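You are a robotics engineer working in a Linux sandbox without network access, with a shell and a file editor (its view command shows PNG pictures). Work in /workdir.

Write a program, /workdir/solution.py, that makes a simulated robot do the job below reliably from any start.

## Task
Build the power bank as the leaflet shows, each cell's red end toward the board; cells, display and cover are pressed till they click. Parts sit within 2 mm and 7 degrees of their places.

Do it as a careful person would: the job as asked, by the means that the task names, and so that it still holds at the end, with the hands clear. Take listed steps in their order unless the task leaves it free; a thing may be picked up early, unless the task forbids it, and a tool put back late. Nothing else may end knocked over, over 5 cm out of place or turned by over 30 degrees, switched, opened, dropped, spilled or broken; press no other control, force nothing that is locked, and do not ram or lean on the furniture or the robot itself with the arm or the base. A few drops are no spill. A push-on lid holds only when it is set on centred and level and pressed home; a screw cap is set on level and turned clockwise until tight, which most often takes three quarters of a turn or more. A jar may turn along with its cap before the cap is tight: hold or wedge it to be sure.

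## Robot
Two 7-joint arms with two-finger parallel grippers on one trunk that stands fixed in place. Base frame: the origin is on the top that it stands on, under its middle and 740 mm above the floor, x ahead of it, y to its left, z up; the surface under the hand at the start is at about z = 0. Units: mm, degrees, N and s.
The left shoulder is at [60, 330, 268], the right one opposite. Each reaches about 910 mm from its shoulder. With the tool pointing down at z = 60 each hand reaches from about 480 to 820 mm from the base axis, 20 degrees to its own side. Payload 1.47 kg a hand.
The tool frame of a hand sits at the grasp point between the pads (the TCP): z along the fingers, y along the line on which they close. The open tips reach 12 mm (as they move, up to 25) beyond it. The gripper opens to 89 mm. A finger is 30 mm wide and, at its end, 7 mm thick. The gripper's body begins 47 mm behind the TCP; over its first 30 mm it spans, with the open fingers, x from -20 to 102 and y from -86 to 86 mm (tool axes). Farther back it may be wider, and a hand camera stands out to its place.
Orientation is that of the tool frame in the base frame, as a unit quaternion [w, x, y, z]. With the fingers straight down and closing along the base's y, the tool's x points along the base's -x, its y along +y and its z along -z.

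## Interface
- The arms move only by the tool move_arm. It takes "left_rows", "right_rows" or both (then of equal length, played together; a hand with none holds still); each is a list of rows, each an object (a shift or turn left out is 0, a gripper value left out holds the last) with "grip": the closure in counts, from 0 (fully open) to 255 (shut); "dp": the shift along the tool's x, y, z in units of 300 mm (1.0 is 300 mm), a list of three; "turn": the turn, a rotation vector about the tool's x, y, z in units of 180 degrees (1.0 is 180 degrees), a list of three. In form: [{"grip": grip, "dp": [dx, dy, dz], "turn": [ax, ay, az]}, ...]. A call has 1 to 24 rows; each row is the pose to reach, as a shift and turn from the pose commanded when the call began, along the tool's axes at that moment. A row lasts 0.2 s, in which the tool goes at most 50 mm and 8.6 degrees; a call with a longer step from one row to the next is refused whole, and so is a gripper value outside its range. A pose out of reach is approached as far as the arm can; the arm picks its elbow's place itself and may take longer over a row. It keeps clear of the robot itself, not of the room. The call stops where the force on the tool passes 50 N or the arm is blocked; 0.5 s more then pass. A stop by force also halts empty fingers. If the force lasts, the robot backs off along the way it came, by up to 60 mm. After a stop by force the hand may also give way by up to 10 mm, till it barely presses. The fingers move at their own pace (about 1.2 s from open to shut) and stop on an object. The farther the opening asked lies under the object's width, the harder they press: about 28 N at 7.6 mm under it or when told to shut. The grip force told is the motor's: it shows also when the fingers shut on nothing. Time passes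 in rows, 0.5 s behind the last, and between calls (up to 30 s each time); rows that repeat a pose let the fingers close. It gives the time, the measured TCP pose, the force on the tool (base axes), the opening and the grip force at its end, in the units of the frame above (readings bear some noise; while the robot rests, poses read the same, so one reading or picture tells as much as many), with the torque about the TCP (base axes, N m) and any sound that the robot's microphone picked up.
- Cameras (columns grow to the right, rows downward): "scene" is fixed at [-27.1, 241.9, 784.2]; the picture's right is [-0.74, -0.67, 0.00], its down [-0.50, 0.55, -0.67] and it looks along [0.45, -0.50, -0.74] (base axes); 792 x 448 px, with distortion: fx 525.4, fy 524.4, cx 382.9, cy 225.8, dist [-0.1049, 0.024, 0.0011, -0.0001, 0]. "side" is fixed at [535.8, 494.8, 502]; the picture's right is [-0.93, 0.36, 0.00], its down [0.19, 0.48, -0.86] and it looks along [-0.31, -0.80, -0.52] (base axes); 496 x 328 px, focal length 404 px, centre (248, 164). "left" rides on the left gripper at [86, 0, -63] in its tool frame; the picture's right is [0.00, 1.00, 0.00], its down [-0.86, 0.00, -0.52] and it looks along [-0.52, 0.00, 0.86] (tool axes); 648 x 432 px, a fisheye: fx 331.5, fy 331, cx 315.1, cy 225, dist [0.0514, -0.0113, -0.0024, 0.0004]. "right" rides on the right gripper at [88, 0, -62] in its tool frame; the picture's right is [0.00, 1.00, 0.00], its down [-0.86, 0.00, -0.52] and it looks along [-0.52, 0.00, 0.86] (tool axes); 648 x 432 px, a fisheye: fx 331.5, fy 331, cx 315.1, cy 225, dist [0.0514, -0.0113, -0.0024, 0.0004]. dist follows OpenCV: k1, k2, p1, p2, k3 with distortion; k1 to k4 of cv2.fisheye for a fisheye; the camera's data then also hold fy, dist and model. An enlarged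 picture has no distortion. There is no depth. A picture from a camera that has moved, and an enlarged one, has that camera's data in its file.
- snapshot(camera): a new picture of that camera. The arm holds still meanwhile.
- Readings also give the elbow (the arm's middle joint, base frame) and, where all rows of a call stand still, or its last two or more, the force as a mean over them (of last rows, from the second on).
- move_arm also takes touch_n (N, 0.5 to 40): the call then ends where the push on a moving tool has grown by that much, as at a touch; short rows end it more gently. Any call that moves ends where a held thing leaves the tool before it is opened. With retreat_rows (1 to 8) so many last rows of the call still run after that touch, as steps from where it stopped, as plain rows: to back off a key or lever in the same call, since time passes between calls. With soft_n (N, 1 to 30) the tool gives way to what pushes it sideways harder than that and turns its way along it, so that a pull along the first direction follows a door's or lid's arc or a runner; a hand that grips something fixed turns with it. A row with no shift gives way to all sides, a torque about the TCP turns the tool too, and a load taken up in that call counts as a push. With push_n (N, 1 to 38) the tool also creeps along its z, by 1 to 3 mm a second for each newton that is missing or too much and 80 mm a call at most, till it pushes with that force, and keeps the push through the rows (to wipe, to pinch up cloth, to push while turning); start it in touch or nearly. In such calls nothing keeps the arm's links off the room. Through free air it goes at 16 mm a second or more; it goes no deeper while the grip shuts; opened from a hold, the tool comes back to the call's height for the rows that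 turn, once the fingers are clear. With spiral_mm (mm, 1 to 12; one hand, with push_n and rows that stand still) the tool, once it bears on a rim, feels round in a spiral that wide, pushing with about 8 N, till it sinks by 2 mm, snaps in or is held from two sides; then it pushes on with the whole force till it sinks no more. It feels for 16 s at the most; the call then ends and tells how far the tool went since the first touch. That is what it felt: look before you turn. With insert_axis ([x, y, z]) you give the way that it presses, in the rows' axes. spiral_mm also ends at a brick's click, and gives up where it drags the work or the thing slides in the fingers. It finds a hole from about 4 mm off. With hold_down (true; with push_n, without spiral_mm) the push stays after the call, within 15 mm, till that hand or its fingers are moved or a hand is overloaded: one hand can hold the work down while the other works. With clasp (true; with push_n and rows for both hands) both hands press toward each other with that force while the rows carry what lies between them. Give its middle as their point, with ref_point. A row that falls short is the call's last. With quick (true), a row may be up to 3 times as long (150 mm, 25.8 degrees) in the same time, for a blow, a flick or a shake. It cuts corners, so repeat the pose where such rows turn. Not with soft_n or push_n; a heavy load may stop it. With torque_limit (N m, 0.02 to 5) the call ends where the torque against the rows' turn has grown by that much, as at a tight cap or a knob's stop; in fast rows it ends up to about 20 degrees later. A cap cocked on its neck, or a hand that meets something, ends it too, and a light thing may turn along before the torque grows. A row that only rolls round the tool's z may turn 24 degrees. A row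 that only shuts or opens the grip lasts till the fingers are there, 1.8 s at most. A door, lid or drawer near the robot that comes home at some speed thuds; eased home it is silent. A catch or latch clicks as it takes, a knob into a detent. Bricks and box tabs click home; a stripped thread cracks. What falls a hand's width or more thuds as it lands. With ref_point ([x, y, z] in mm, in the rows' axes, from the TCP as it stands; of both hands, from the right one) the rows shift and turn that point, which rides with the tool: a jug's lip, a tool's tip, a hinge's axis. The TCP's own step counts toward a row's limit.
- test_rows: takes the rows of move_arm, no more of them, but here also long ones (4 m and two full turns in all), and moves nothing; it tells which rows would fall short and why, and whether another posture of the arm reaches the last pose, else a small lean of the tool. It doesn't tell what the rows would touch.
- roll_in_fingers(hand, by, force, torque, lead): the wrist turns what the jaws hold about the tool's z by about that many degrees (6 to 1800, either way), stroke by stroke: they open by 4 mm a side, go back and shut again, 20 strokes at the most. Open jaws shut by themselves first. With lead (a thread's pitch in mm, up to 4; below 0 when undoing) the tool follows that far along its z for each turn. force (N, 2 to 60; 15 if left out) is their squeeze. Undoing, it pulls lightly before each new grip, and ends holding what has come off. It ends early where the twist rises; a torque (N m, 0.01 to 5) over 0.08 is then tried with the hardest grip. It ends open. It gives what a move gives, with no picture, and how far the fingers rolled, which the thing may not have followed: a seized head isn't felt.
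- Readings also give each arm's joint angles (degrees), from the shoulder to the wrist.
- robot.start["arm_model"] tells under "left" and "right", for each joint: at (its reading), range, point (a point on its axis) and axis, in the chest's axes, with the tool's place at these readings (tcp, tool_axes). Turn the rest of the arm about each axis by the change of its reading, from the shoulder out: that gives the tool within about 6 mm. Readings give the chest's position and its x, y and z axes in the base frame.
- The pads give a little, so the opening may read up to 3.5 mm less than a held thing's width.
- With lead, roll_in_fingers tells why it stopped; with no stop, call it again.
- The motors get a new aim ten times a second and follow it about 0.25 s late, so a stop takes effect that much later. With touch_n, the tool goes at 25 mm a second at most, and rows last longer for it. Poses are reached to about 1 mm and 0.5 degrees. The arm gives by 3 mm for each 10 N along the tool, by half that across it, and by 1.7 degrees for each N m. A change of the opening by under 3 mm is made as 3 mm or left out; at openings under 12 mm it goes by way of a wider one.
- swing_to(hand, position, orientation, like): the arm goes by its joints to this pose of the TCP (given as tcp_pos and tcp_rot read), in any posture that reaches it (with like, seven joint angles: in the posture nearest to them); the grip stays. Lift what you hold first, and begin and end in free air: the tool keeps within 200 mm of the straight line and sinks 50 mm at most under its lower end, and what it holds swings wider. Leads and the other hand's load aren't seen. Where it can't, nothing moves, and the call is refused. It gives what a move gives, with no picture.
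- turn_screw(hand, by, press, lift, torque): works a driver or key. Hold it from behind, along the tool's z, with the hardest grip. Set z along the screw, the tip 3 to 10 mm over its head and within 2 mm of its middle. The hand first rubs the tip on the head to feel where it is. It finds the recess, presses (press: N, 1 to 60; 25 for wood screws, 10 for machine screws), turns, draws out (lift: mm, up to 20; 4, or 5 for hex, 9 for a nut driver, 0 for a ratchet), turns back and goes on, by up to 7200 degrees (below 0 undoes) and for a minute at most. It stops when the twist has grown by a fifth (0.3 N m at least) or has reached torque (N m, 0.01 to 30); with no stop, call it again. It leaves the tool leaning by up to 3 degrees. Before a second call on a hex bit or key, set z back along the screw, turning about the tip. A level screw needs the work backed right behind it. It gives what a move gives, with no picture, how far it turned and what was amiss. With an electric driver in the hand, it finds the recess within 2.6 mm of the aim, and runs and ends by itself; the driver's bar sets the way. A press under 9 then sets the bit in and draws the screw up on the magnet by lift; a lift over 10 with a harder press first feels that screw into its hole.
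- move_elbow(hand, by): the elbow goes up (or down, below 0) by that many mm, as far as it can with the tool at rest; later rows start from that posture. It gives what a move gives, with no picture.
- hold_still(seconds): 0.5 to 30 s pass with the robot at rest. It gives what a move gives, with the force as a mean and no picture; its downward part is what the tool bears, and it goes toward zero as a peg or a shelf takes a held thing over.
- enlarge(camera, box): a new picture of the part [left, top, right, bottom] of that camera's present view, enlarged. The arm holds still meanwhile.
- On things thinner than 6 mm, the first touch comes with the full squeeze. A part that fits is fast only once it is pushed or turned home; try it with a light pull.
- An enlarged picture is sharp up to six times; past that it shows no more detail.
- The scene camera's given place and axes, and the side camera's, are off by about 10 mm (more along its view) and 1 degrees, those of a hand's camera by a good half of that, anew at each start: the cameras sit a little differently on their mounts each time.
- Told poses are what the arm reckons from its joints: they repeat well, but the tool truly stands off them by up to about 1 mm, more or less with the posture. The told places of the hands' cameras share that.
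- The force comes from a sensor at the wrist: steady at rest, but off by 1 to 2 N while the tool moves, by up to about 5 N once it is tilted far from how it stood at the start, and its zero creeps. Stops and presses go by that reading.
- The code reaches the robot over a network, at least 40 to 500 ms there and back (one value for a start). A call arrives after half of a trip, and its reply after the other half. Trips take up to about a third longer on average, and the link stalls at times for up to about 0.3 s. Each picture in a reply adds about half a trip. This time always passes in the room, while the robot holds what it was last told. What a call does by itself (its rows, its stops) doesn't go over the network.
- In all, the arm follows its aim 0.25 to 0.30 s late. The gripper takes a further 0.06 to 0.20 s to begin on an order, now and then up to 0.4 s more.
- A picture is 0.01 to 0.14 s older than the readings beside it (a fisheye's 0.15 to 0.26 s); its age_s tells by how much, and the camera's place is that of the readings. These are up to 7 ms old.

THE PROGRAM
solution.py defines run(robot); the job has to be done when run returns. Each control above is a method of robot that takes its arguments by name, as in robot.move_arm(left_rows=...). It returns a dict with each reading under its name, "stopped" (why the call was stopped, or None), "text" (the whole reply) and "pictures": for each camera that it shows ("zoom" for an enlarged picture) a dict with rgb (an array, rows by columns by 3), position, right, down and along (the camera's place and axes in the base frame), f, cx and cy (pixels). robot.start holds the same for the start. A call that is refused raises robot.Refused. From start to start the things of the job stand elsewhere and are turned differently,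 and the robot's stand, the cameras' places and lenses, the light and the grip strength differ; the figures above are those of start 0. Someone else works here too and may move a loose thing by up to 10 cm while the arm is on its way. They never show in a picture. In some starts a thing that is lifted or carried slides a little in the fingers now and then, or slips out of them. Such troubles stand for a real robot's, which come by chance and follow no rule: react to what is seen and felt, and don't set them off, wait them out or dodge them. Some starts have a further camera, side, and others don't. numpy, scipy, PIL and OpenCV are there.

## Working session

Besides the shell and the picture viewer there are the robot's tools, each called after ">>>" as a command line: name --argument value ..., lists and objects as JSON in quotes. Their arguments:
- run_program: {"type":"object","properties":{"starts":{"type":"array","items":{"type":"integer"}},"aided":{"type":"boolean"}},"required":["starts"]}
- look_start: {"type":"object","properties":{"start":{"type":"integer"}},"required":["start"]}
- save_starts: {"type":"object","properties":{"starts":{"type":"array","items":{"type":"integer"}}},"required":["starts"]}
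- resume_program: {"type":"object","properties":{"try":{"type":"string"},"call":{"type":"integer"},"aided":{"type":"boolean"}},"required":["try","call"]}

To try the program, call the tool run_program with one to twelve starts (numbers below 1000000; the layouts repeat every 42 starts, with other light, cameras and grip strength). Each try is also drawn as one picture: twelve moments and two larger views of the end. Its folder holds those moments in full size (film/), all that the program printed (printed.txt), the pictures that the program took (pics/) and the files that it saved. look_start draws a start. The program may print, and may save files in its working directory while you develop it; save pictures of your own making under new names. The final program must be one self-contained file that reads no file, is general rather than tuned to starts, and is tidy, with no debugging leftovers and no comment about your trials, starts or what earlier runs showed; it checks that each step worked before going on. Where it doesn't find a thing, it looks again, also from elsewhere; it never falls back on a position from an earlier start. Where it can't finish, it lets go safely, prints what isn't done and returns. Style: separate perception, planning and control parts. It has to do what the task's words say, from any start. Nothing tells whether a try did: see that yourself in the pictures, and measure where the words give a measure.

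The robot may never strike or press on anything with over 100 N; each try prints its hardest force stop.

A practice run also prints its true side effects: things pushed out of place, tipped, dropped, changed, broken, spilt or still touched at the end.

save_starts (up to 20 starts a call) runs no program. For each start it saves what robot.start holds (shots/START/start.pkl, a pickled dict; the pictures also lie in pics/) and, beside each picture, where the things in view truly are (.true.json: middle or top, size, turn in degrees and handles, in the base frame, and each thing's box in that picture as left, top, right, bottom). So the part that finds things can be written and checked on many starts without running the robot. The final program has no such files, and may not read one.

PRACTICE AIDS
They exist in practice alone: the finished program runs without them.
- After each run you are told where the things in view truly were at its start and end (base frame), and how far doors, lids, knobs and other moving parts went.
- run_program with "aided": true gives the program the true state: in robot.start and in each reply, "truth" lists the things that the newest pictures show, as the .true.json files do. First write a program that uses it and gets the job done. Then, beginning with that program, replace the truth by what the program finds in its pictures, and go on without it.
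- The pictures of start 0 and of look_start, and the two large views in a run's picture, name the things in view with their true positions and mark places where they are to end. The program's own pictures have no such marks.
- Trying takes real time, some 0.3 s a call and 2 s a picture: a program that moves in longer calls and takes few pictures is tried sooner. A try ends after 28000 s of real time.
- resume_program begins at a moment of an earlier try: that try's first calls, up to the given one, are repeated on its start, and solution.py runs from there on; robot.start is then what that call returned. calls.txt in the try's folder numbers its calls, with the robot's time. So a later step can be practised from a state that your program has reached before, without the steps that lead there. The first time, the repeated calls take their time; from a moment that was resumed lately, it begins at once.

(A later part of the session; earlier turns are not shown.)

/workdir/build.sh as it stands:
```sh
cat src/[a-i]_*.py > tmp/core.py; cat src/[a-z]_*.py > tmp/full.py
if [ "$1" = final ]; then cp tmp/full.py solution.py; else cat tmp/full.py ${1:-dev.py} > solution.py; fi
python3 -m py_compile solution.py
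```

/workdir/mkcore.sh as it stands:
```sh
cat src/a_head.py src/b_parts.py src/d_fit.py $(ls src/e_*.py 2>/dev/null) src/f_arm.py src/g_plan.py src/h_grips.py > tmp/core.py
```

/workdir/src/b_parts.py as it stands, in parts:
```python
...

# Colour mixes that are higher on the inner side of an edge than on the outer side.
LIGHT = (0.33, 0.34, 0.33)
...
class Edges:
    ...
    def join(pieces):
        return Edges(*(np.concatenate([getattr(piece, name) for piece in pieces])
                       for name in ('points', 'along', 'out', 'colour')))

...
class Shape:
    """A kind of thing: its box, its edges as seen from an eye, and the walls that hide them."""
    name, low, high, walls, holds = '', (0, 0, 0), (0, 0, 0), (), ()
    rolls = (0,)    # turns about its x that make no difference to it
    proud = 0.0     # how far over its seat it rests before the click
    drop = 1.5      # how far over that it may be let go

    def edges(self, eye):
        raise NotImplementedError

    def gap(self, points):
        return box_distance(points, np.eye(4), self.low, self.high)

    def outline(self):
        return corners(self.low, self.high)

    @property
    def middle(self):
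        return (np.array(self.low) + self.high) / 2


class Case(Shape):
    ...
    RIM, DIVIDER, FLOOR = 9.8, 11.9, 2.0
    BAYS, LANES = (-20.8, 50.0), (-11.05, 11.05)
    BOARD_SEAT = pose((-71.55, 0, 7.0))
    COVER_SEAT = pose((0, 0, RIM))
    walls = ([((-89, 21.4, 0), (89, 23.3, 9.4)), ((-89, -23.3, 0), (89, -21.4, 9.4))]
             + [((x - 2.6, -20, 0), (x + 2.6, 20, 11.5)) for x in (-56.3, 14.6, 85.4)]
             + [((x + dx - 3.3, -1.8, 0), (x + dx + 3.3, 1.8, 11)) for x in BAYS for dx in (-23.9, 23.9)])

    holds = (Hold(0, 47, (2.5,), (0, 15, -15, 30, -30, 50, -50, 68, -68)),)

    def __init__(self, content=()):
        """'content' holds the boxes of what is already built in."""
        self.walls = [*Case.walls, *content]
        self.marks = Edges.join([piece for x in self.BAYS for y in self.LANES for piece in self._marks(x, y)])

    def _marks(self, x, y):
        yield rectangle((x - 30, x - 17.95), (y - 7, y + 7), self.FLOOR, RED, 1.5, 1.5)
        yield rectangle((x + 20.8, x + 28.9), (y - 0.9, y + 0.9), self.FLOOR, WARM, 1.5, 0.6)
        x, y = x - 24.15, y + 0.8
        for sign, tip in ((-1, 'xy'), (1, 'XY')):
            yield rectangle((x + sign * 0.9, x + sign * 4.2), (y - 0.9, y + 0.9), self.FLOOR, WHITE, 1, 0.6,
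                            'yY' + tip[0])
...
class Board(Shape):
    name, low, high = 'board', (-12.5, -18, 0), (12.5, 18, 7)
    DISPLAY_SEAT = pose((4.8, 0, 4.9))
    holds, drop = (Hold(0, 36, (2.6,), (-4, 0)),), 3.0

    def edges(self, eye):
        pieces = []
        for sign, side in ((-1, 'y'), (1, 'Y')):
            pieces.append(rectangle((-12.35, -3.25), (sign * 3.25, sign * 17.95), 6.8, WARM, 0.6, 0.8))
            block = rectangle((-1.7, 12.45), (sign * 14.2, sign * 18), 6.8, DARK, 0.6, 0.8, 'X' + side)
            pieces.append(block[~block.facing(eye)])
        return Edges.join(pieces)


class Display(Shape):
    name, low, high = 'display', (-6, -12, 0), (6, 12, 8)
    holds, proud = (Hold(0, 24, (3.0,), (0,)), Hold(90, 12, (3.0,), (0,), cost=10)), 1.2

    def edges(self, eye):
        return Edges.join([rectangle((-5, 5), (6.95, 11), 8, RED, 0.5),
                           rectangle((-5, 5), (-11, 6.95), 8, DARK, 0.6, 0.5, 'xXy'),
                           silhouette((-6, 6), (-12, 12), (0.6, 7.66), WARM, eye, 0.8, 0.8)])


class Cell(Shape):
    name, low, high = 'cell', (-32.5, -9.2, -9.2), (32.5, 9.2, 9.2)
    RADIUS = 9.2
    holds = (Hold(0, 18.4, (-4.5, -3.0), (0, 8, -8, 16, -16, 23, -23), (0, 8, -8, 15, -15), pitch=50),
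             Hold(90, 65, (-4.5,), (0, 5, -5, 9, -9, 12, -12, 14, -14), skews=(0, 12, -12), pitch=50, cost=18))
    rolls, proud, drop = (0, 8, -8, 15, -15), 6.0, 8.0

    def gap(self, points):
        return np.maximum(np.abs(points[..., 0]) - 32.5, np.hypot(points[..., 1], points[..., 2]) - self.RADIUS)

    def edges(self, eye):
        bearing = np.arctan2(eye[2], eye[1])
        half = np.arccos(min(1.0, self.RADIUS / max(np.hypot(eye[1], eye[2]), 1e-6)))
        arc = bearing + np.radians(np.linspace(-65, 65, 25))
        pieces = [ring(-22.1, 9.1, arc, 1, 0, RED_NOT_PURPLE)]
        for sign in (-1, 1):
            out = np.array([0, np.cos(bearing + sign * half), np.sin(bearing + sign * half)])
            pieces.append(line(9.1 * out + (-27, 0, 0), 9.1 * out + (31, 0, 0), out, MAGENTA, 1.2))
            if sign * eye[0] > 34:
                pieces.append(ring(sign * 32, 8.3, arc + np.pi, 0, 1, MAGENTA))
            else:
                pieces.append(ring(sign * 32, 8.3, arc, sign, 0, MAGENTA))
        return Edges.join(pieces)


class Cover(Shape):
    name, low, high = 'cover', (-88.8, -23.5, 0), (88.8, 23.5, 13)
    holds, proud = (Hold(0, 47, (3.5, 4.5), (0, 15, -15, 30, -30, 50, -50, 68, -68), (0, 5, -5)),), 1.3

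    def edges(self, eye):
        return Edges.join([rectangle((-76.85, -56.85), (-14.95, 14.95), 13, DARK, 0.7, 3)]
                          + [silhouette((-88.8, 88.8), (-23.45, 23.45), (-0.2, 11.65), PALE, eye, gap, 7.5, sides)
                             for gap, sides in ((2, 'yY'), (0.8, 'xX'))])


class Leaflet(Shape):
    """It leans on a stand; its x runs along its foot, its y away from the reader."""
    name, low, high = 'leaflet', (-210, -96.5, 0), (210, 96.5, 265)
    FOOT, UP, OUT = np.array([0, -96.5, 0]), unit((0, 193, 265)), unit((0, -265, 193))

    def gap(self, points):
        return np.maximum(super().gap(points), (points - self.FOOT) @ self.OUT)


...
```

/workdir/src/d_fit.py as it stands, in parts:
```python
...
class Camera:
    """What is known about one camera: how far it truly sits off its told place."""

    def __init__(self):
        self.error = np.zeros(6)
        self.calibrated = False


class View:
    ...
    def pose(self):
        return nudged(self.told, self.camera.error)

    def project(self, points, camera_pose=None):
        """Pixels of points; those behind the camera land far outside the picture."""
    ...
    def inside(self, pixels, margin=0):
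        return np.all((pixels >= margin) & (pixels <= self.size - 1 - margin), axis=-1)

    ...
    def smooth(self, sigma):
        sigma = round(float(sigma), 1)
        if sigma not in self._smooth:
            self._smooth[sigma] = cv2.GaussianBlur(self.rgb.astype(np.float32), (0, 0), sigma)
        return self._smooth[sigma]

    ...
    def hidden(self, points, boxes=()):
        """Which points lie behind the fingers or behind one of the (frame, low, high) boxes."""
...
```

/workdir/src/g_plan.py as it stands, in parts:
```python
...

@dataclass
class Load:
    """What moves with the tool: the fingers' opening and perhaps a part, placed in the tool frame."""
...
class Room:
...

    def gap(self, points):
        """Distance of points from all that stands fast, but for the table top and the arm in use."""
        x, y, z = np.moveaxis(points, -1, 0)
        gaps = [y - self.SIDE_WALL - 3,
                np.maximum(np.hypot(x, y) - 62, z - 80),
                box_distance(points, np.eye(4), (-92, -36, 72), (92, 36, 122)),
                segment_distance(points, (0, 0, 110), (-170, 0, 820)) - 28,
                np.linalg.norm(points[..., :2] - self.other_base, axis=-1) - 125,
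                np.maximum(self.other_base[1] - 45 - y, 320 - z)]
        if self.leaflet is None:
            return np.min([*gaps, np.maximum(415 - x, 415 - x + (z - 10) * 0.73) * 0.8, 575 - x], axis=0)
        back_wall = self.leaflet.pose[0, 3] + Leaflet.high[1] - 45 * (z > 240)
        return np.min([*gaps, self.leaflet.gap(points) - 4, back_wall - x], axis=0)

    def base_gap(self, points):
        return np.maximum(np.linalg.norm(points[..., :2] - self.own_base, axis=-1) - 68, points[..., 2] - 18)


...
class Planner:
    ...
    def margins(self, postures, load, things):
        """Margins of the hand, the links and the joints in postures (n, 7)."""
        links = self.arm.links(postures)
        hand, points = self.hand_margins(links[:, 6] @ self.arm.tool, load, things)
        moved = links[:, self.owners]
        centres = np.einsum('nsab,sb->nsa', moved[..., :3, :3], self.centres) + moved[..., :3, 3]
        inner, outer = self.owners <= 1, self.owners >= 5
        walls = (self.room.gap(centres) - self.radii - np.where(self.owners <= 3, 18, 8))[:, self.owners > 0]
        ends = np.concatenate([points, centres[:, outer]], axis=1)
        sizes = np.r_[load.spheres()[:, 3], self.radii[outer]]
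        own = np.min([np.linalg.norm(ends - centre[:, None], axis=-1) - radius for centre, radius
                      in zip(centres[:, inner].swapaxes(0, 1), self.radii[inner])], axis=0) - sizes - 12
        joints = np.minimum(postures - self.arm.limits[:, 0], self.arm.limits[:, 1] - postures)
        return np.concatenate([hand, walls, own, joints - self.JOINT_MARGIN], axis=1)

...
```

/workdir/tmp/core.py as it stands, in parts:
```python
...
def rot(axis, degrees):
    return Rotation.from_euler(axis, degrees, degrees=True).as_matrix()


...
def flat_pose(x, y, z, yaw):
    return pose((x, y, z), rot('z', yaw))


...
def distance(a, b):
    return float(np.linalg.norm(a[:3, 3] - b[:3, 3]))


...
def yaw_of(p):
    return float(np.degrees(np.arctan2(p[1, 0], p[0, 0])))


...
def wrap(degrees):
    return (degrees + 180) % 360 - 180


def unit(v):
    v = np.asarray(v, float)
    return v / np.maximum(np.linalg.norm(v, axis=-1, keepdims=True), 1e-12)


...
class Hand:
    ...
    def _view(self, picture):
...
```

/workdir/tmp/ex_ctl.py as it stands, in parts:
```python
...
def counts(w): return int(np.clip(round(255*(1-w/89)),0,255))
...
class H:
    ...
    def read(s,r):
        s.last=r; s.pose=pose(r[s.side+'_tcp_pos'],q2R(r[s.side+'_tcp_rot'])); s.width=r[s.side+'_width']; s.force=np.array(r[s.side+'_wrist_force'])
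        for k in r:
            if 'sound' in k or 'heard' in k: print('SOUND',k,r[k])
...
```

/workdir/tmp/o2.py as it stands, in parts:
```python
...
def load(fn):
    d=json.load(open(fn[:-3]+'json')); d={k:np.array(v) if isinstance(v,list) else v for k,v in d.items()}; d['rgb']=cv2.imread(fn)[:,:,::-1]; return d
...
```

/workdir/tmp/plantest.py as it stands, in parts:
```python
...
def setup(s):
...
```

View /workdir/tmp/a.png

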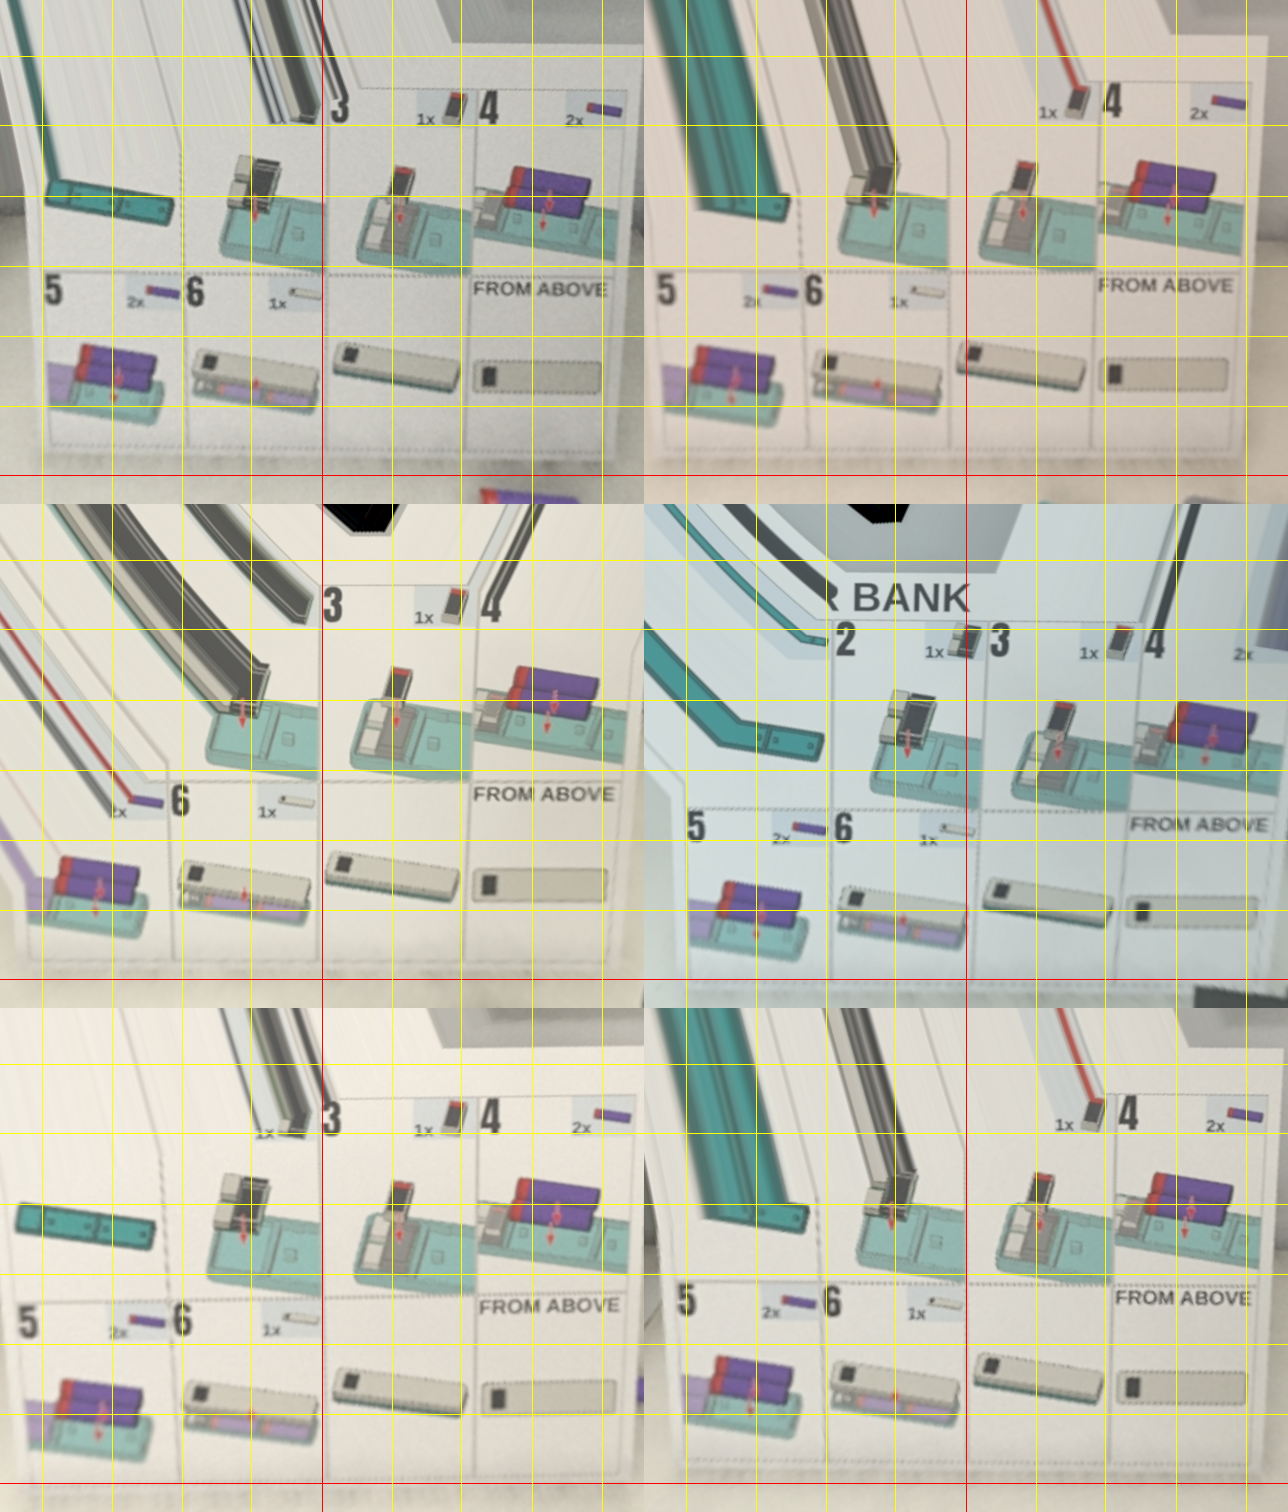

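```bash
cd /workdir && python3 - <<'EOF'
s=open('src/b_parts.py').read()
s=s.replace('''@dataclass
class Hold:''','''def patch(tint, xs, ys, z, counts=(3, 3)):
    """A level grid of points that show one tint ('!' before it: any other)."""
    return tint, np.array([(x, y, z) for x in np.linspace(*xs, counts[0]) for y in np.linspace(*ys, counts[1])])


@dataclass
class Hold:''')
s=s.replace('''    rolls = (0,)    # turns about its x that make no difference to it
''','''    patches = ()    # how it looks from afar; the first patch is the one that is sought first
    level = 1.5     # about how high its frame is when it lies on the bench
    yaws = (-180, 180)
    rolls = (0,)    # turns about its x that make no difference to it
''')
s=s.replace('''
    holds = (Hold(0, 47, (2.5,), (0, 15, -15, 30, -30, 50, -50, 68, -68)),)
''','''    holds = (Hold(0, 47, (2.5,), (0, 15, -15, 30, -30, 50, -50, 68, -68)),)
    patches = (patch('teal', (14, 15), (-12, 12), 9, (1, 3)), patch('vivid', (-50, 80), (-14, 14), 8, (8, 3)),
               patch('red', (-49, -43), (-11, 11), 7, (2, 2)), patch('red', (22, 28), (-11, 11), 7, (2, 2)),
               patch('teal', (85, 86), (-14, 14), 8, (1, 4)), patch('!teal', (-80, 80), (-30, 30), 6, (8, 2)),
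               patch('!teal', (-95, 95), (-15, 15), 6, (2, 3)))
''')
s=s.replace('''    holds, drop = (Hold(0, 36, (2.6,), (-4, 0)),), 3.0
''','''    holds, drop, level = (Hold(0, 36, (2.6,), (-4, 0)),), 3.0, 7.0
    patches = (patch('light', (-9.5, -6), (7, 14), 7, (2, 3)), patch('light', (-9.5, -6), (-14, -7), 7, (2, 3)),
               patch('dark', (1, 10), (-15, 15), 6, (3, 5)), patch('!light', (-9, -6), (0, 0), 5, (3, 1)),
               patch('!light', (-17, -17), (-14, 14), 3, (1, 5)), patch('!light', (-8, -8), (-22, 22), 3, (1, 2)),
               patch('!dark', (18, 18), (-14, 14), 0, (1, 4)))
''')
s=s.replace('''    holds, proud = (Hold(0, 24, (3.0,), (0,)), Hold(90, 12, (3.0,), (0,), cost=10)), 1.2
''','''    holds, proud, level = (Hold(0, 24, (3.0,), (0,)), Hold(90, 12, (3.0,), (0,), cost=10)), 1.2, 7.0
    patches = (patch('red', (-2.5, 2.5), (9, 9), 8, (3, 1)), patch('dark', (-2.5, 2.5), (-8, 3), 8, (2, 4)),
               patch('!red', (-4, 4), (15, 18), 6, (3, 2)), patch('!red', (-9, 9), (6, 12), 6, (2, 2)),
               patch('!dark', (-7, 7), (-9, 5), 6, (2, 4)), patch('!dark', (-3, 3), (-13, -13), 6, (3, 1)))
''')
s=s.replace('''    rolls, proud, drop = (0, 8, -8, 15, -15), 6.0, 8.0
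''','''    rolls, proud, drop, level = (0, 8, -8, 15, -15), 6.0, 8.0, 10.5
    patches = (patch('red', (-29, -25), (-4, 4), 5, (2, 3)), patch('purple', (-17, 0), (-5, 5), 4),
               patch('purple', (8, 27), (-5, 5), 4), patch('!purple', (-12, 28), (-14, 14), 0, (5, 2)))
''')
s=s.replace('''(0, 5, -5)),), 1.3
''','''(0, 5, -5)),), 1.3
    patches = (patch('dark', (-70, -64), (-4, 4), 13, (2, 2)), patch('dark', (-73.5, -60), (-11.5, 11.5), 13, (3, 4)),
               patch('light', (-82, -52), (-13, 13), 13, (2, 4)), patch('light', (-74, -60), (-19, 19), 13, (3, 2)),
               patch('light', (-45, 80), (-16, 16), 13, (8, 3)))
''')
s=s.replace('''    def gap(self, points):
        return np.maximum(super().gap(points), (points - self.FOOT) @ self.OUT)
''','''    level, yaws = 0.0, (-112, -68)

    def __init__(self):
        drawn = (patch('purple', (-166, -138), (60, 76), 0), patch('teal', (-160, -128), (36, 44), 0),
                 patch('!vivid', (-165, -125), (90, 100), 0), patch('dark', (-89, -87), (72, 76), 0, (1, 2)),
                 patch('dark', (14, 17), (78, 82), 0, (1, 2)), patch('dark', (116, 118), (62, 68), 0, (1, 2)),
                 patch('teal', (-48, -8), (153, 178), 0), patch('teal', (68, 98), (150, 172), 0),
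                 patch('purple', (150, 182), (191, 209), 0))
        self.patches = [(tint, self.FOOT + points[:, :2] @ np.array([(1, 0, 0), self.UP])) for tint, points in drawn]

    def gap(self, points):
        return np.maximum(super().gap(points), (points - self.FOOT) @ self.OUT)
''').replace('''unit((0, -265, 193))

    level''','''unit((0, -265, 193))
    level''')
open('src/b_parts.py','w').write(s)
s=open('src/d_fit.py').read()
s=s.replace('''        self.calibrated = False
''','''        self.white = None
''').replace('"""What is known about one camera: how far it truly sits off its told place."""','"""What is known about one camera: how far it sits off its told place, and how it shows the bench."""')
open('src/d_fit.py','w').write(s)
s=open('src/g_plan.py').read()
s=s.replace("np.where(self.owners <= 3, 18, 8)","np.where(self.owners <= 3, 22, 8)")
open('src/g_plan.py','w').write(s)
EOF
cat > src/e_find.py <<'EOF'


def bench_colour(view):
    """The colour of the pale things that fill most of a wide picture."""
    pixels = view.smooth(1.0)[::4, ::4].reshape(-1, 3)
    pale = pixels[pixels.min(axis=1) > 0.7 * pixels.max(axis=1)]
    return np.median(pale[pale.sum(axis=1) >= np.percentile(pale.sum(axis=1), 50)], axis=0)


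def tints(view):
    """Maps, from 0 to 1, of how surely each pixel shows each tint."""
    def ramp(value, low, high):
        return np.clip((value - low) / (high - low), 0, 1)

    def over(a, b):
        return (a - b) / (a + b + 0.1)

    r, g, b = np.moveaxis(view.smooth(0.5) / view.camera.white, -1, 0)
    maps = {'red': ramp(over(r, np.maximum(g, b)), 0.06, 0.2),
            'purple': ramp(over(b, g), 0.08, 0.22) * ramp(over(r, g), -0.04, 0.04) * ramp(over(b, r), -0.05, 0.08),
            'teal': ramp(over(g, r), 0.06, 0.18) * ramp(over(b, g), 0.16, 0.1),
            'dark': ramp(np.maximum(np.maximum(r, g), b), 0.6, 0.38),
            'light': ramp(np.minimum(np.minimum(r, g), b), 0.45, 0.7)}
    maps['vivid'] = np.minimum(maps['red'] + maps['purple'] + maps['teal'], 1)
    return maps


def propose(view, shape, allowed, count, step=2.0):
    """Rough poses at which a view shows the shape's patches, the likeliest first, with their scores.

    allowed(points) tells which places are worth a thought."""
    maps = tints(view)

    def shown(tint, points):
        pixels = view.project(points)
        seen = view.inside(pixels) & ~view.hidden(points)
        columns, rows = np.moveaxis(np.where(seen[..., None], pixels + 0.5, 0).astype(int), -1, 0)
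        values = maps[tint.lstrip('!')][rows, columns]
        return np.where(seen, 1 - values if tint[0] == '!' else values, 0.4)

    anchor = shape.patches[0][1].mean(axis=0)
    grid = np.mgrid[BENCH[0][0]:BENCH[1][0]:step, BENCH[0][1]:BENCH[1][1]:step].reshape(2, -1).T
    seeds = np.c_[grid, np.full(len(grid), shape.level + anchor[2])]
    seeds = seeds[shown(shape.patches[0][0], seeds) > 0.6]
    seeds = seeds[allowed(seeds)]
    reach = max(np.linalg.norm(points - anchor, axis=1).max() for _, points in shape.patches)
    found = []
    for yaw in np.arange(*shape.yaws, min(10, np.degrees(1.7 * step / reach))):
        turn = rot('z', yaw)
        places, scores = seeds - turn @ anchor, np.ones(len(seeds))
        for tint, points in shape.patches:
            scores = scores * (0.15 + 0.85 * shown(tint, places[:, None] + points @ turn.T).mean(axis=1))
            places, scores = places[scores > 0.2], scores[scores > 0.2]
        found.append(np.c_[places, np.full(len(places), yaw), scores])
    found, result = np.concatenate(found), []
    while len(found) and len(result) < count:
        best = found[found[:, 4].argmax()]
        result.append((flat_pose(*best[:4]), best[4]))
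        found = found[(np.linalg.norm(found[:, :2] - best[:2], axis=1) > max(12, 0.25 * reach))
                      | (np.abs(wrap(found[:, 3] - best[3])) > 45)]
    return result
EOF
sed -i 's/^# Colour mixes that are higher/BENCH = ((0, -500), (680, 180))    # corners of the area in which the parts may lie\n\n# Colour mixes that are higher/' src/b_parts.py
cat > tmp/findtest.py <<'EOF'
import sys; sys.path.insert(0,'.'); sys.path.insert(0,'tmp')
from plantest import *
import pickle,glob
np.set_printoptions(precision=1,suppress=True,linewidth=200)
class FH(Hand):
    def __init__(s): s.camera=Camera()
def views(s,run='018'):
    h=FH(); V=[]
    for p,tp_,w in pickle.load(open(f'runs/{run}_start{s}/survey.pkl','rb')):
        h.pose,h.width=tp_,w; V.append(h._view(p))
    h.camera.white=bench_colour(V[0]); return V
if __name__=='__main__':
  for s in map(int,sys.argv[1:]):
    d,P,T=setup(s); V=[v for v in views(s) if v.model]
    print('== start',s,[bench_colour(v).round() for v in V])
    for sh in (Leaflet(),Case(),Cover(),Board(),Display(),Cell()):
        o=[]; t0=time.time()
        for v in V:
            al=(lambda p:np.ones(len(p),bool)) if sh.name=='leaflet' else (lambda p:p[:,0]<P.room.leaflet.pose[0,3]+96)and(lambda p:(P.room.gap(p)>-8)&(P.room.base_gap(p)>-5))
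            C=propose(v,sh,al,6 if sh.name=='cell' else 4); r=[]
            for p,sc in C:
                t=min(T[sh.name],key=lambda t:distance(t.pose,p)); dd=np.linalg.norm((t.pose-p)[:2,3]); a=wrap(yaw_of(p)-yaw_of(t.pose))
                r.append('%.2f(%.0f,%.0f)'%(sc,dd,a) if dd<25 and abs(a)<25 else 'x%.2f'%sc)
            o.append(' '.join(r))
        print('%-8s %.1fs'%(sh.name,time.time()-t0),' | '.join(o))
EOF
sh build.sh; export OMP_NUM_THREADS=1; (python3 tmp/findtest.py 0 5 9 > tmp/p1.txt &  python3 tmp/findtest.py 16 17 26 > tmp/p2.txt; wait); cat tmp/p1.txt tmp/p2.txt
```

```text
Still running in the background as job /tmp/bash_jobs.1000/31ee06aee1a1 (pid 3242).
```

```bash
cd /workdir && kill -- -$(cat /tmp/bash_jobs.1000/31ee06aee1a1/pid); python3 - <<'EOF'
s=open('src/e_find.py').read()
i=s.index('def propose')
s=s[:i]+'''class Plan:
    """A view's tints laid out on a grid over the bench, as they would be at one height or another."""
    STEP, BORDER = 2.0, 100

    def __init__(self, view):
        self.view, self.maps, self.layers = view, tints(view), {}
        (x0, y0), (x1, y1) = np.array(BENCH) + [[-self.BORDER], [self.BORDER]]
        self.grid = np.stack(np.mgrid[x0:x1:self.STEP, y0:y1:self.STEP], axis=-1)

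    def layer(self, tint, height):
        """A tint over the grid; where the view doesn't reach, it is neither there nor missing."""
        height = 4 * round(height / 4)
        if height not in self.layers:
            points = np.dstack([self.grid, np.full(self.grid.shape[:2], height)])
            pixels = self.view.project(points)
            seen = self.view.inside(pixels)
            seen[seen] = ~self.view.hidden(points[seen])
            columns, rows = np.moveaxis(np.where(seen[..., None], pixels + 0.5, 0).astype(int), -1, 0)
            self.layers[height] = seen, {name: values[rows, columns] for name, values in self.maps.items()}
        seen, layers = self.layers[height]
        return np.where(seen, 1 - layers[tint[1:]] if tint[0] == '!' else layers[tint], 0.4)

    def propose(self, shape, allowed, count):
        """Rough poses at which the shape's patches show, the likeliest first, with their scores.

        allowed(points) tells which places are worth a thought."""
        anchor = shape.patches[0][1].mean(axis=0)
        patches = [(self.layer(tint, shape.level + points[:, 2].mean()), points - anchor)
                   for tint, points in shape.patches]
        seeds = np.argwhere(patches[0][0] > 0.6)
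        seeds = seeds[allowed(np.c_[self.grid[tuple(seeds.T)], np.full(len(seeds), shape.level + anchor[2])])]
        reach = max(np.linalg.norm(points, axis=1).max() for _, points in patches)
        found = []
        for yaw in np.arange(*shape.yaws, min(10, np.degrees(1.7 * self.STEP / reach))):
            turn, cells, scores = rot('z', yaw), seeds, np.ones(len(seeds))
            for layer, points in patches:
                steps = np.round((points @ turn.T)[:, :2] / self.STEP).astype(int)
                shown = layer.take((cells @ (layer.shape[1], 1))[:, None] + steps @ (layer.shape[1], 1), mode='clip')
                scores = scores * (0.15 + 0.85 * shown.mean(axis=1))
                cells, scores = cells[scores > 0.2], scores[scores > 0.2]
            found.append(np.c_[self.grid[tuple(cells.T)] - (turn @ anchor)[:2], np.full(len(cells), yaw), scores])
        found, result = np.concatenate(found), []
        while len(found) and len(result) < count:
            x, y, yaw, score = found[found[:, 3].argmax()]
            result.append((flat_pose(x, y, shape.level, yaw), score))
            found = found[(np.linalg.norm(found[:, :2] - (x, y), axis=1) > max(12, 0.25 * reach))
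                          | (np.abs(wrap(found[:, 2] - yaw)) > 45)]
        return result
'''
open('src/e_find.py','w').write(s)
s=open('tmp/findtest.py').read()
s=s.replace("    for sh in (Leaflet()","    V=[Plan(v) for v in V]\n    for sh in (Leaflet()").replace("C=propose(v,sh,","C=v.propose(sh,").replace("' | '.join(o))","' | '.join(o),flush=True)")
open('tmp/findtest.py','w').write(s)
EOF
sh build.sh; export OMP_NUM_THREADS=1; (timeout 200 python3 tmp/findtest.py 0 5 9 > tmp/p1.txt &  timeout 200 python3 tmp/findtest.py 16 17 26 > tmp/p2.txt; wait); cat tmp/p1.txt tmp/p2.txt
```

```text
== start 0 [array([164., 161., 144.], dtype=float32), array([170., 168., 154.], dtype=float32), array([176., 173., 160.], dtype=float32), array([152., 151., 141.], dtype=float32), array([148., 146., 132.], dtype=float32)]
leaflet  3.4s  | 0.36(4,-2) | 0.76(8,-2) | 0.60(10,1) | 
case     1.3s 0.89(11,1) | 0.77(14,-1) x0.24 | 0.60(16,1) |  | 0.32(14,3)
cover    2.7s 1.00(3,-2) x0.70 x0.64 x0.60 | x0.94 0.81(6,-3) x0.73 x0.69 | 1.00(9,-2) x0.87 x0.72 x0.71 | x0.59 x0.58 x0.56 x0.56 | 1.00(11,-2) x0.84 x0.70 x0.69
board    3.0s x0.27 x0.25 x0.22 | 0.82(11,2) x0.31 x0.27 x0.27 | 0.64(13,-4) x0.25 x0.23 x0.21 | 0.32(13,-9) x0.30 x0.21 | 0.32(15,12) x0.28 x0.27 x0.22
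display  0.1s x0.49 x0.47 x0.46 x0.45 | 0.57(9,-1) x0.42 x0.42 x0.42 | x0.65 x0.57 x0.56 x0.55 | 0.47(13,-1) x0.43 x0.42 x0.36 | x0.43 x0.39 x0.38 x0.38
cell     0.1s 1.00(1,-4) 1.00(13,-2) 0.89(11,4) 0.84(8,0) 0.34(22,-3) 0.31(15,10) | 1.00(5,-4) 0.29(17,13) | 1.00(6,-4) 0.40(12,7) | 1.00(11,-7) 1.00(11,-6) 1.00(11,-4) x0.93 | 1.00(4,-7) 1.00(6,-6) 1.00(10,-4) 1.00(11,-2) x0.59
== start 5 [array([180., 163., 144.], dtype=float32), array([197., 179., 158.], dtype=float32), array([187., 169., 152.], dtype=float32), array([172., 157., 140.], dtype=float32), array([178., 162., 142.], dtype=float32)]
leaflet  3.0s  | 0.33(12,-2) | 0.65(13,0) | 0.47(17,1) | 
case     1.3s 0.88(12,-2) | 0.23(21,-2) | 0.79(11,2) | 0.51(13,2) | 0.55(16,0)
cover    2.1s 1.00(13,-4) x1.00 x0.84 x0.79 | 1.00(15,-2) x1.00 x0.79 x0.78 | x0.48 x0.45 x0.41 x0.41 | x0.45 x0.42 x0.41 x0.41 | 1.00(12,-2) x1.00 x0.79 x0.79
board    3.1s  | 0.73(18,5) | 0.63(18,-0) | 0.43(12,-6) x0.22 | 0.41(12,-6) x0.20
display  0.1s x0.51 x0.40 x0.39 x0.39 | 0.59(17,-2) x0.32 x0.25 x0.22 | 0.55(17,6) x0.36 x0.32 x0.31 | x0.38 0.38(15,6) x0.37 x0.36 | 0.40(15,-11) x0.36 x0.36 x0.36
cell     0.1s 1.00(19,-3) 0.99(22,-6) x0.99 | 1.00(13,-4) 0.34(21,1) | 1.00(14,-1) x0.66 x0.55 x0.21 | 1.00(15,-3) 1.00(13,-6) 0.94(15,-1) x0.89 x0.28 | 1.00(18,-3) 1.00(22,-2) 1.00(12,-6) 0.97(12,3)
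== start 9 [array([180., 174., 152.], dtype=float32), array([212., 205., 182.], dtype=float32), array([204., 197., 175.], dtype=float32), array([174., 168., 150.], dtype=float32), array([183., 177., 157.], dtype=float32)]
leaflet  3.0s  | 0.56(2,-1) | 0.55(2,-1) | 0.35(11,0) | 
case     1.4s 0.59(6,0) | 0.65(3,0) | 0.62(3,-2) |  | 0.43(4,0)
cover    1.7s x1.00 1.00(8,-2) x0.84 x0.83 | 1.00(5,-2) x0.90 x0.82 x0.82 | 1.00(7,-3) x0.92 x0.77 x0.76 | x0.57 x0.53 x0.52 x0.51 | 0.84(4,2) x0.80 x0.71 x0.70
board    2.8s 0.68(12,1) x0.23 | 0.22(9,6) | 0.36(10,1) | x0.24 x0.21 | 0.46(11,-5) x0.26 x0.20 x0.20
display  0.1s x0.48 x0.47 x0.42 x0.40 | x0.51 x0.44 x0.35 x0.32 | x0.52 x0.43 x0.40 x0.31 | x0.50 0.46(16,-9) x0.41 x0.36 | x0.47 x0.46 x0.43 x0.42
cell     0.2s 1.00(5,1) 1.00(7,-4) 1.00(6,-1) 0.47(12,3) | 1.00(4,-0) 1.00(8,-4) 1.00(3,-2) 1.00(4,-4) x0.84 | 1.00(3,3) 1.00(8,-1) 1.00(3,-2) x0.91 0.89(7,3) | 1.00(3,-7) x0.75 x0.49 x0.41 x0.31 x0.21 | 1.00(3,-7) 0.98(12,-1) 0.69(8,5) 0.29(7,3) 0.23(10,11)
== start 16 [array([166., 179., 172.], dtype=float32), array([163., 175., 170.], dtype=float32), array([176., 190., 184.], dtype=float32), array([154., 167., 164.], dtype=float32), array([141., 153., 148.], dtype=float32)]
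leaflet  3.5s  | 0.44(15,0) | 0.49(14,0) |  | 
case     1.4s 0.47(7,1) | 0.28(5,1) | 0.26(5,1) |  | 
cover    2.5s 1.00(9,2) x0.80 x0.79 x0.77 | 1.00(2,-2) x0.74 x0.72 x0.70 | 1.00(1,-4) x0.77 x0.75 x0.70 | x0.75 x0.75 x0.67 x0.59 | x0.49 x0.47 x0.45 x0.45
board    2.5s 0.76(7,4) | 0.84(5,4) | 0.79(4,4) | x0.29 x0.24 | 0.49(6,4) x0.39 x0.25
display  0.1s x0.60 x0.50 x0.45 x0.44 | x0.48 x0.48 x0.39 x0.38 | x0.55 x0.49 x0.42 x0.41 | x0.46 x0.45 x0.38 x0.31 | x0.41 x0.37 x0.36 x0.35
cell     0.2s 1.00(2,-2) 1.00(6,-3) 0.97(9,-1) 0.23(17,-9) | 1.00(8,2) 1.00(3,-2) 1.00(5,-3) x0.59 x0.58 x0.46 | 1.00(8,-1) 1.00(3,-2) 1.00(3,-7) x0.63 x0.62 x0.45 | 1.00(5,-1) 1.00(2,-3) 1.00(10,-2) x0.66 | 1.00(7,-1) 1.00(4,0) 1.00(9,-2) 0.99(4,-2) 0.23(19,-2) x0.22
== start 17 [array([212., 202., 179.], dtype=float32), array([217., 207., 185.], dtype=float32), array([219., 209., 189.], dtype=float32), array([211., 203., 186.], dtype=float32), array([195., 186., 167.], dtype=float32)]
leaflet  3.0s  | 0.29(12,1) | 0.56(9,0) | 0.47(15,2) | 
case     1.3s 0.38(3,-1) | 0.45(8,1) | 0.55(8,1) |  | 
cover    1.8s 1.00(4,-3) x0.83 x0.77 x0.58 | x0.42 x0.42 x0.41 x0.40 | 0.95(3,8) x0.75 x0.74 x0.65 | x0.40 x0.39 x0.37 x0.37 | 1.00(9,-1) x0.79 x0.64 x0.56
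board    3.0s 0.35(7,-2) | 0.41(6,-2) | x0.27 x0.27 x0.25 x0.23 |  | 0.32(17,-13) x0.24
display  0.1s x0.37 x0.36 x0.36 x0.31 | x0.38 x0.37 x0.34 x0.32 | x0.48 x0.44 x0.43 x0.35 | x0.42 x0.38 x0.36 x0.34 | x0.50 x0.47 x0.41 x0.41
cell     0.2s 1.00(8,-2) 1.00(9,3) 0.63(1,-11) 0.39(9,10) | 1.00(6,-4) 0.41(15,10) | 1.00(9,-0) 0.89(11,3) x0.67 x0.22 x0.20 | 1.00(7,-7) 0.99(14,-0) x0.81 x0.51 x0.33 x0.28 | 1.00(12,-2) 1.00(12,-0) 0.94(13,3) 0.21(5,-11)
== start 26 [array([198., 191., 172.], dtype=float32), array([215., 209., 188.], dtype=float32), array([191., 185., 167.], dtype=float32), array([193., 188., 170.], dtype=float32), array([194., 188., 169.], dtype=float32)]
leaflet  2.9s  | 0.35(2,-2) | 0.64(5,1) | 0.63(7,1) | 
case     1.2s 0.92(5,-2) | 0.27(4,-3) x0.25 | 0.72(7,4) |  | 0.54(10,-2)
cover    2.1s 0.98(3,2) x0.85 x0.66 x0.65 | x0.47 x0.47 x0.46 x0.42 | 1.00(9,-3) x0.83 x0.66 x0.64 | 1.00(11,-3) x0.78 x0.63 x0.62 | x0.49 x0.48 x0.47 x0.46
board    3.1s x0.26 | 0.41(10,-2) | 0.97(10,-2) x0.31 x0.29 x0.29 | 0.43(7,-7) x0.28 x0.26 | 0.46(13,-2)
display  0.1s x0.38 x0.34 x0.31 x0.31 | 0.39(8,-2) x0.33 x0.31 x0.30 | x0.50 x0.43 0.42(8,-2) x0.36 | 0.62(9,-2) x0.36 x0.30 x0.29 | x0.43 x0.43 x0.42 x0.40
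cell     0.1s 1.00(9,-3) 1.00(6,-6) 1.00(9,-5) 0.70(9,2) 0.30(24,9) | 1.00(4,-3) 1.00(7,-8) | 1.00(4,-6) 1.00(6,-8) x0.66 x0.41 | 1.00(8,-3) x0.83 0.77(9,-1) x0.29 | 1.00(11,-3) 1.00(4,-5) 1.00(11,-3) 1.00(11,-5)
```

```bash
cd /workdir && cat tmp/geofit2.py | head -70; python3 - <<'EOF'
import pickle
D=pickle.load(open('runs/006_start23/data.pkl','rb')); print(type(D),len(D)); 
for e in D: print([x if not isinstance(x,dict) else list(x)[:3] for x in e][:3] if isinstance(e,(list,tuple)) else list(e))
EOF
```

```text
from geofit import *
def board_edges(p,eye):
    out=[]
    for s in (-1,1):
        out.append(rectangle((p['ux0'],p['ux1']),(s*p['uy0'],s*p['uy1']),p['top'],WARM,.6,.8))
        b=rectangle((p['bx0'],p['bx1']),(s*p['by0'],s*p['by1']),p['btop'],DARK,.6,.8,'X'+'yY'[s>0])
        out.append(b[~b.facing(eye)])
    f=rectangle((-p['hx'],p['hx']),(-p['hy'],p['hy']),p['foot'],(0,0,-1),1,.8)
    out.append(f[f.facing(eye)])
    return Edges.join(out)
def display_edges(p,eye):
    out=[rectangle((-p['fx'],p['fx']),(p['ry'],p['fy']),8,RED,.5,.5),rectangle((-p['fx'],p['fx']),(-p['fy'],p['ry']),8,DARK,.6,.5,'xXy')]
    out.append(silhouette((-p['hx'],p['hx']),(-p['hy'],p['hy']),(p['foot'],p['top']),WARM,eye,.8,.8))
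    return Edges.join(out)
def cover_edges(p,eye):
    return Edges.join([rectangle((p['wx0'],p['wx1']),(-p['wy'],p['wy']),13,DARK,1,3),silhouette((-p['L'],p['L']),(-p['W'],p['W']),(p['foot'],p['top']),PALE,eye,2,7.5)])
def ring(x,radius,angles,out,colour):
    c,s=np.cos(angles),np.sin(angles); n=len(angles)
    return Edges(np.c_[np.full(n,x),radius*c,radius*s],np.c_[0*c,-s,c],np.c_[np.full(n,out[0]),out[1]*c,out[1]*s],np.tile(colour,(n,1)))
def cell_edges(p,eye):
    b=np.arctan2(eye[2],eye[1]); r=p['r']; half=np.arccos(9.2/np.hypot(eye[1],eye[2]))
    out=[]
    for s in (-1,1):
        n=np.array([0,np.cos(b+s*half),np.sin(b+s*half)])
        out.append(line(n*r+(-27,0,0),n*r+(31,0,0),n,MAGENTA,1.2))
    arc=np.radians(np.linspace(-65,65,21))
    out.append(ring(p['band'],r,b+arc,(1,0),RED_NOT_PURPLE))
    for s,k in ((-1,'e0'),(1,'e1')):
        if s*eye[0]>34: out.append(ring(p[k],p['re'],b+np.pi+arc,(0,1),MAGENTA))
        else: out.append(ring(p[k],p['re'],b+arc,(s,0),MAGENTA))
    return Edges.join(out)
def start_pose(views,shape,pl):
    best=None
    for dx in np.arange(-2,2.1,1):
      for dy in np.arange(-2,2.1,1):
        q=shifted(pl,(dx,dy,0)); sc=0
        for v in views:
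            m=match_edges(v,shape,q,.7); sc+=m.weights.sum()
        if best is None or sc>best[0]: best=(sc,q)
    return best[1]
def spin(pl,d=1.3): return nudged(pl,[0,0,0,0,0,d])
V=lambda a,b:[View(S[i][4],camR) for i in range(a,b)]
allims=[]
for fn,p,views,pl,fixed in (
 (board_edges,dict(ux0=-12.4,ux1=-3.2,uy0=3.3,uy1=18,top=7,bx0=-1.6,bx1=12.5,by0=14.2,by1=18,btop=7,hx=12.5,hy=18,foot=0),V(24,29),flat_pose(288,98,10,-104.7),('top','bx0','by0','hx')),
 (display_edges,dict(fx=5.05,fy=11.1,ry=7,hx=6,hy=12,foot=0,top=7.9),V(29,34),flat_pose(359,78,10,-104.7),()),
 (cover_edges,dict(wx0=-77,wx1=-57,wy=15,L=88.5,W=23.4,foot=0,top=12.5),V(19,24),flat_pose(453.5,-137,3,-88.7),()),
 (cell_edges,dict(r=9.2,band=-23,e0=-32.3,e1=32.3,re=8.6),V(34,39),flat_pose(264,-171,9.2,-92.7),('e1',))):
    sh=Shape(fn,p); pl=start_pose(views,sh,pl)
    ims=geofit(views,sh,pl,[k for k in p if k not in fixed],reaches=(2,1.5,1.2,.7,.5,.4),vs=(.4,.1)); allims+=[ims[0],ims[2],ims[4]]
mont(allims,'tmp/a.png',4,.7)
<class 'tuple'> 2
[([-27.5, -35.2, 34.5, 139.1, 19.9, 72.1, 175.4], array([ 380.3, -250. ,  250. ]), array([[-1.        ,  0.        ,  0.        ],
       [ 0.        ,  0.999992  , -0.00399998],
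       [-0.        , -0.00399998, -0.999992  ]]), array([ 329.46045756, -138.        ,  142.14414888]), array([[-0.99999945,  0.        , -0.0010472 ],
       [ 0.        ,  1.        ,  0.        ],
       [ 0.0010472 ,  0.        , -0.99999945]]), [-35.8, -51.6, 66.4, 148.0, 50.0, 68.8, 175.7], [-86.9, -164.1, 467.0]), ([-35.8, -51.6, 66.4, 148.0, 50.0, 68.8, 175.7], array([ 329.2, -137.8,  142. ]), array([[-1.        ,  0.        ,  0.        ],
       [ 0.        ,  0.999982  , -0.00599995],
       [-0.        , -0.00599995, -0.999982  ]]), array([ 403.19751244, -138.        ,  139.7430813 ]), array([[-0.85662748,  0.        , -0.51593542],
       [ 0.        ,  1.        ,  0.        ],
       [ 0.51593542,  0.        , -0.85662748]]), [-93.4, -44.8, 100.9, 110.1, 42.9, 99.0, 169.7], [124.1, -120.0, 468.9]), ([-93.4, -44.8, 100.9, 110.1, 42.9, 99.0, 169.7], array([ 403.3, -136.7,  140.5]), array([[-0.85622157, -0.00363684, -0.51659598],
       [-0.0079282 ,  0.99994996,  0.00610077],
       [ 0.51654794,  0.00931929, -0.85620755]]), array([ 338.99106888, -161.00893112,  142.14414888]), array([[-7.07106393e-01, -7.07106781e-01, -7.40480354e-04],
       [-7.07106393e-01,  7.07106781e-01, -7.40480354e-04],
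       [ 1.04719736e-03,  0.00000000e+00, -9.99999452e-01]]), [-36.4, -47.9, 63.7, 149.6, 46.9, 65.7, 128.5], [-75.0, -171.8, 482.1])]
[['position', 'right', 'down'], ('case', array([ 329.2, -137.8,  142. ]), array([ 329.2, -137.8,  142. ]), array([[-1.        ,  0.        ,  0.        ],
       [ 0.        ,  0.999982  , -0.00599995],
       [-0.        , -0.00599995, -0.999982  ]]), {'position': array([ 242.6, -138. ,  205.3]), 'right': array([2.0e-04, 1.0e+00, 4.7e-03]), 'down': array([ 0.8572, -0.0026,  0.515 ]), 'along': array([ 0.515 ,  0.0039, -0.8572]), 'f': 685.8, 'cx': 321.5, 'cy': 316.2, 'age_s': 0.202, 'rgb': array([[[143, 140, 126],
        [140, 137, 122],
        [138, 136, 121],
        ...,
        [189, 186, 169],
        [189, 185, 168],
        [190, 186, 169]],

       [[142, 138, 123],
        [139, 137, 122],
        [142, 140, 124],
        ...,
        [188, 185, 168],
        [188, 184, 168],
        [190, 186, 170]],

       [[145, 141, 126],
        [142, 140, 124],
        [145, 143, 127],
        ...,
        [186, 184, 167],
        [188, 185, 168],
        [190, 187, 170]],

       ...,

       [[ 45,  43,  39],
        [ 45,  44,  40],
        [ 45,  44,  40],
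        ...,
        [ 38,  37,  34],
        [ 38,  37,  35],
        [ 36,  36,  33]],

       [[ 45,  43,  40],
        [ 46,  44,  40],
        [ 45,  43,  39],
        ...,
        [ 38,  36,  33],
        [ 37,  36,  34],
        [ 37,  36,  33]],

       [[ 46,  44,  41],
        [ 46,  44,  40],
        [ 44,  43,  38],
        ...,
        [ 38,  37,  33],
        [ 38,  36,  34],
        [ 40,  39,  37]]], shape=(648, 648, 3), dtype=uint8)}), ('case', array([ 329.2, -137.8,  142. ]), array([ 329.2, -137.8,  142. ]), array([[-1.        ,  0.        ,  0.        ],
       [ 0.        ,  0.999982  , -0.00599995],
       [-0.        , -0.00599995, -0.999982  ]]), {'position': array([ 242.7, -138. ,  205.4]), 'right': array([-1.0e-04,  1.0e+00,  4.8e-03]), 'down': array([ 0.8571, -0.0024,  0.5151]), 'along': array([ 0.5151,  0.0042, -0.8571]), 'f': 1650.0, 'cx': -128.4, 'cy': 306.5, 'age_s': 0.211, 'rgb': array([[[38, 39, 39],
        [38, 39, 39],
        [36, 38, 39],
        ...,
        [42, 43, 45],
        [45, 45, 46],
        [46, 48, 49]],

       [[37, 39, 40],
        [36, 38, 39],
        [36, 37, 38],
        ...,
        [41, 42, 43],
        [43, 44, 45],
        [47, 49, 49]],

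       [[39, 39, 42],
        [38, 39, 40],
        [37, 38, 39],
        ...,
        [41, 42, 44],
        [43, 44, 46],
        [47, 48, 50]],

       ...,

       [[89, 90, 85],
        [86, 88, 82],
        [84, 85, 80],
        ...,
        [28, 29, 25],
        [29, 30, 26],
        [28, 28, 25]],

       [[89, 91, 86],
        [87, 88, 83],
        [87, 88, 83],
        ...,
        [28, 29, 26],
        [29, 29, 26],
        [27, 26, 24]],

       [[90, 90, 86],
        [86, 88, 82],
        [87, 87, 83],
        ...,
        [29, 30, 25],
        [29, 30, 27],
        [27, 28, 25]]], shape=(648, 648, 3), dtype=uint8)})]
```

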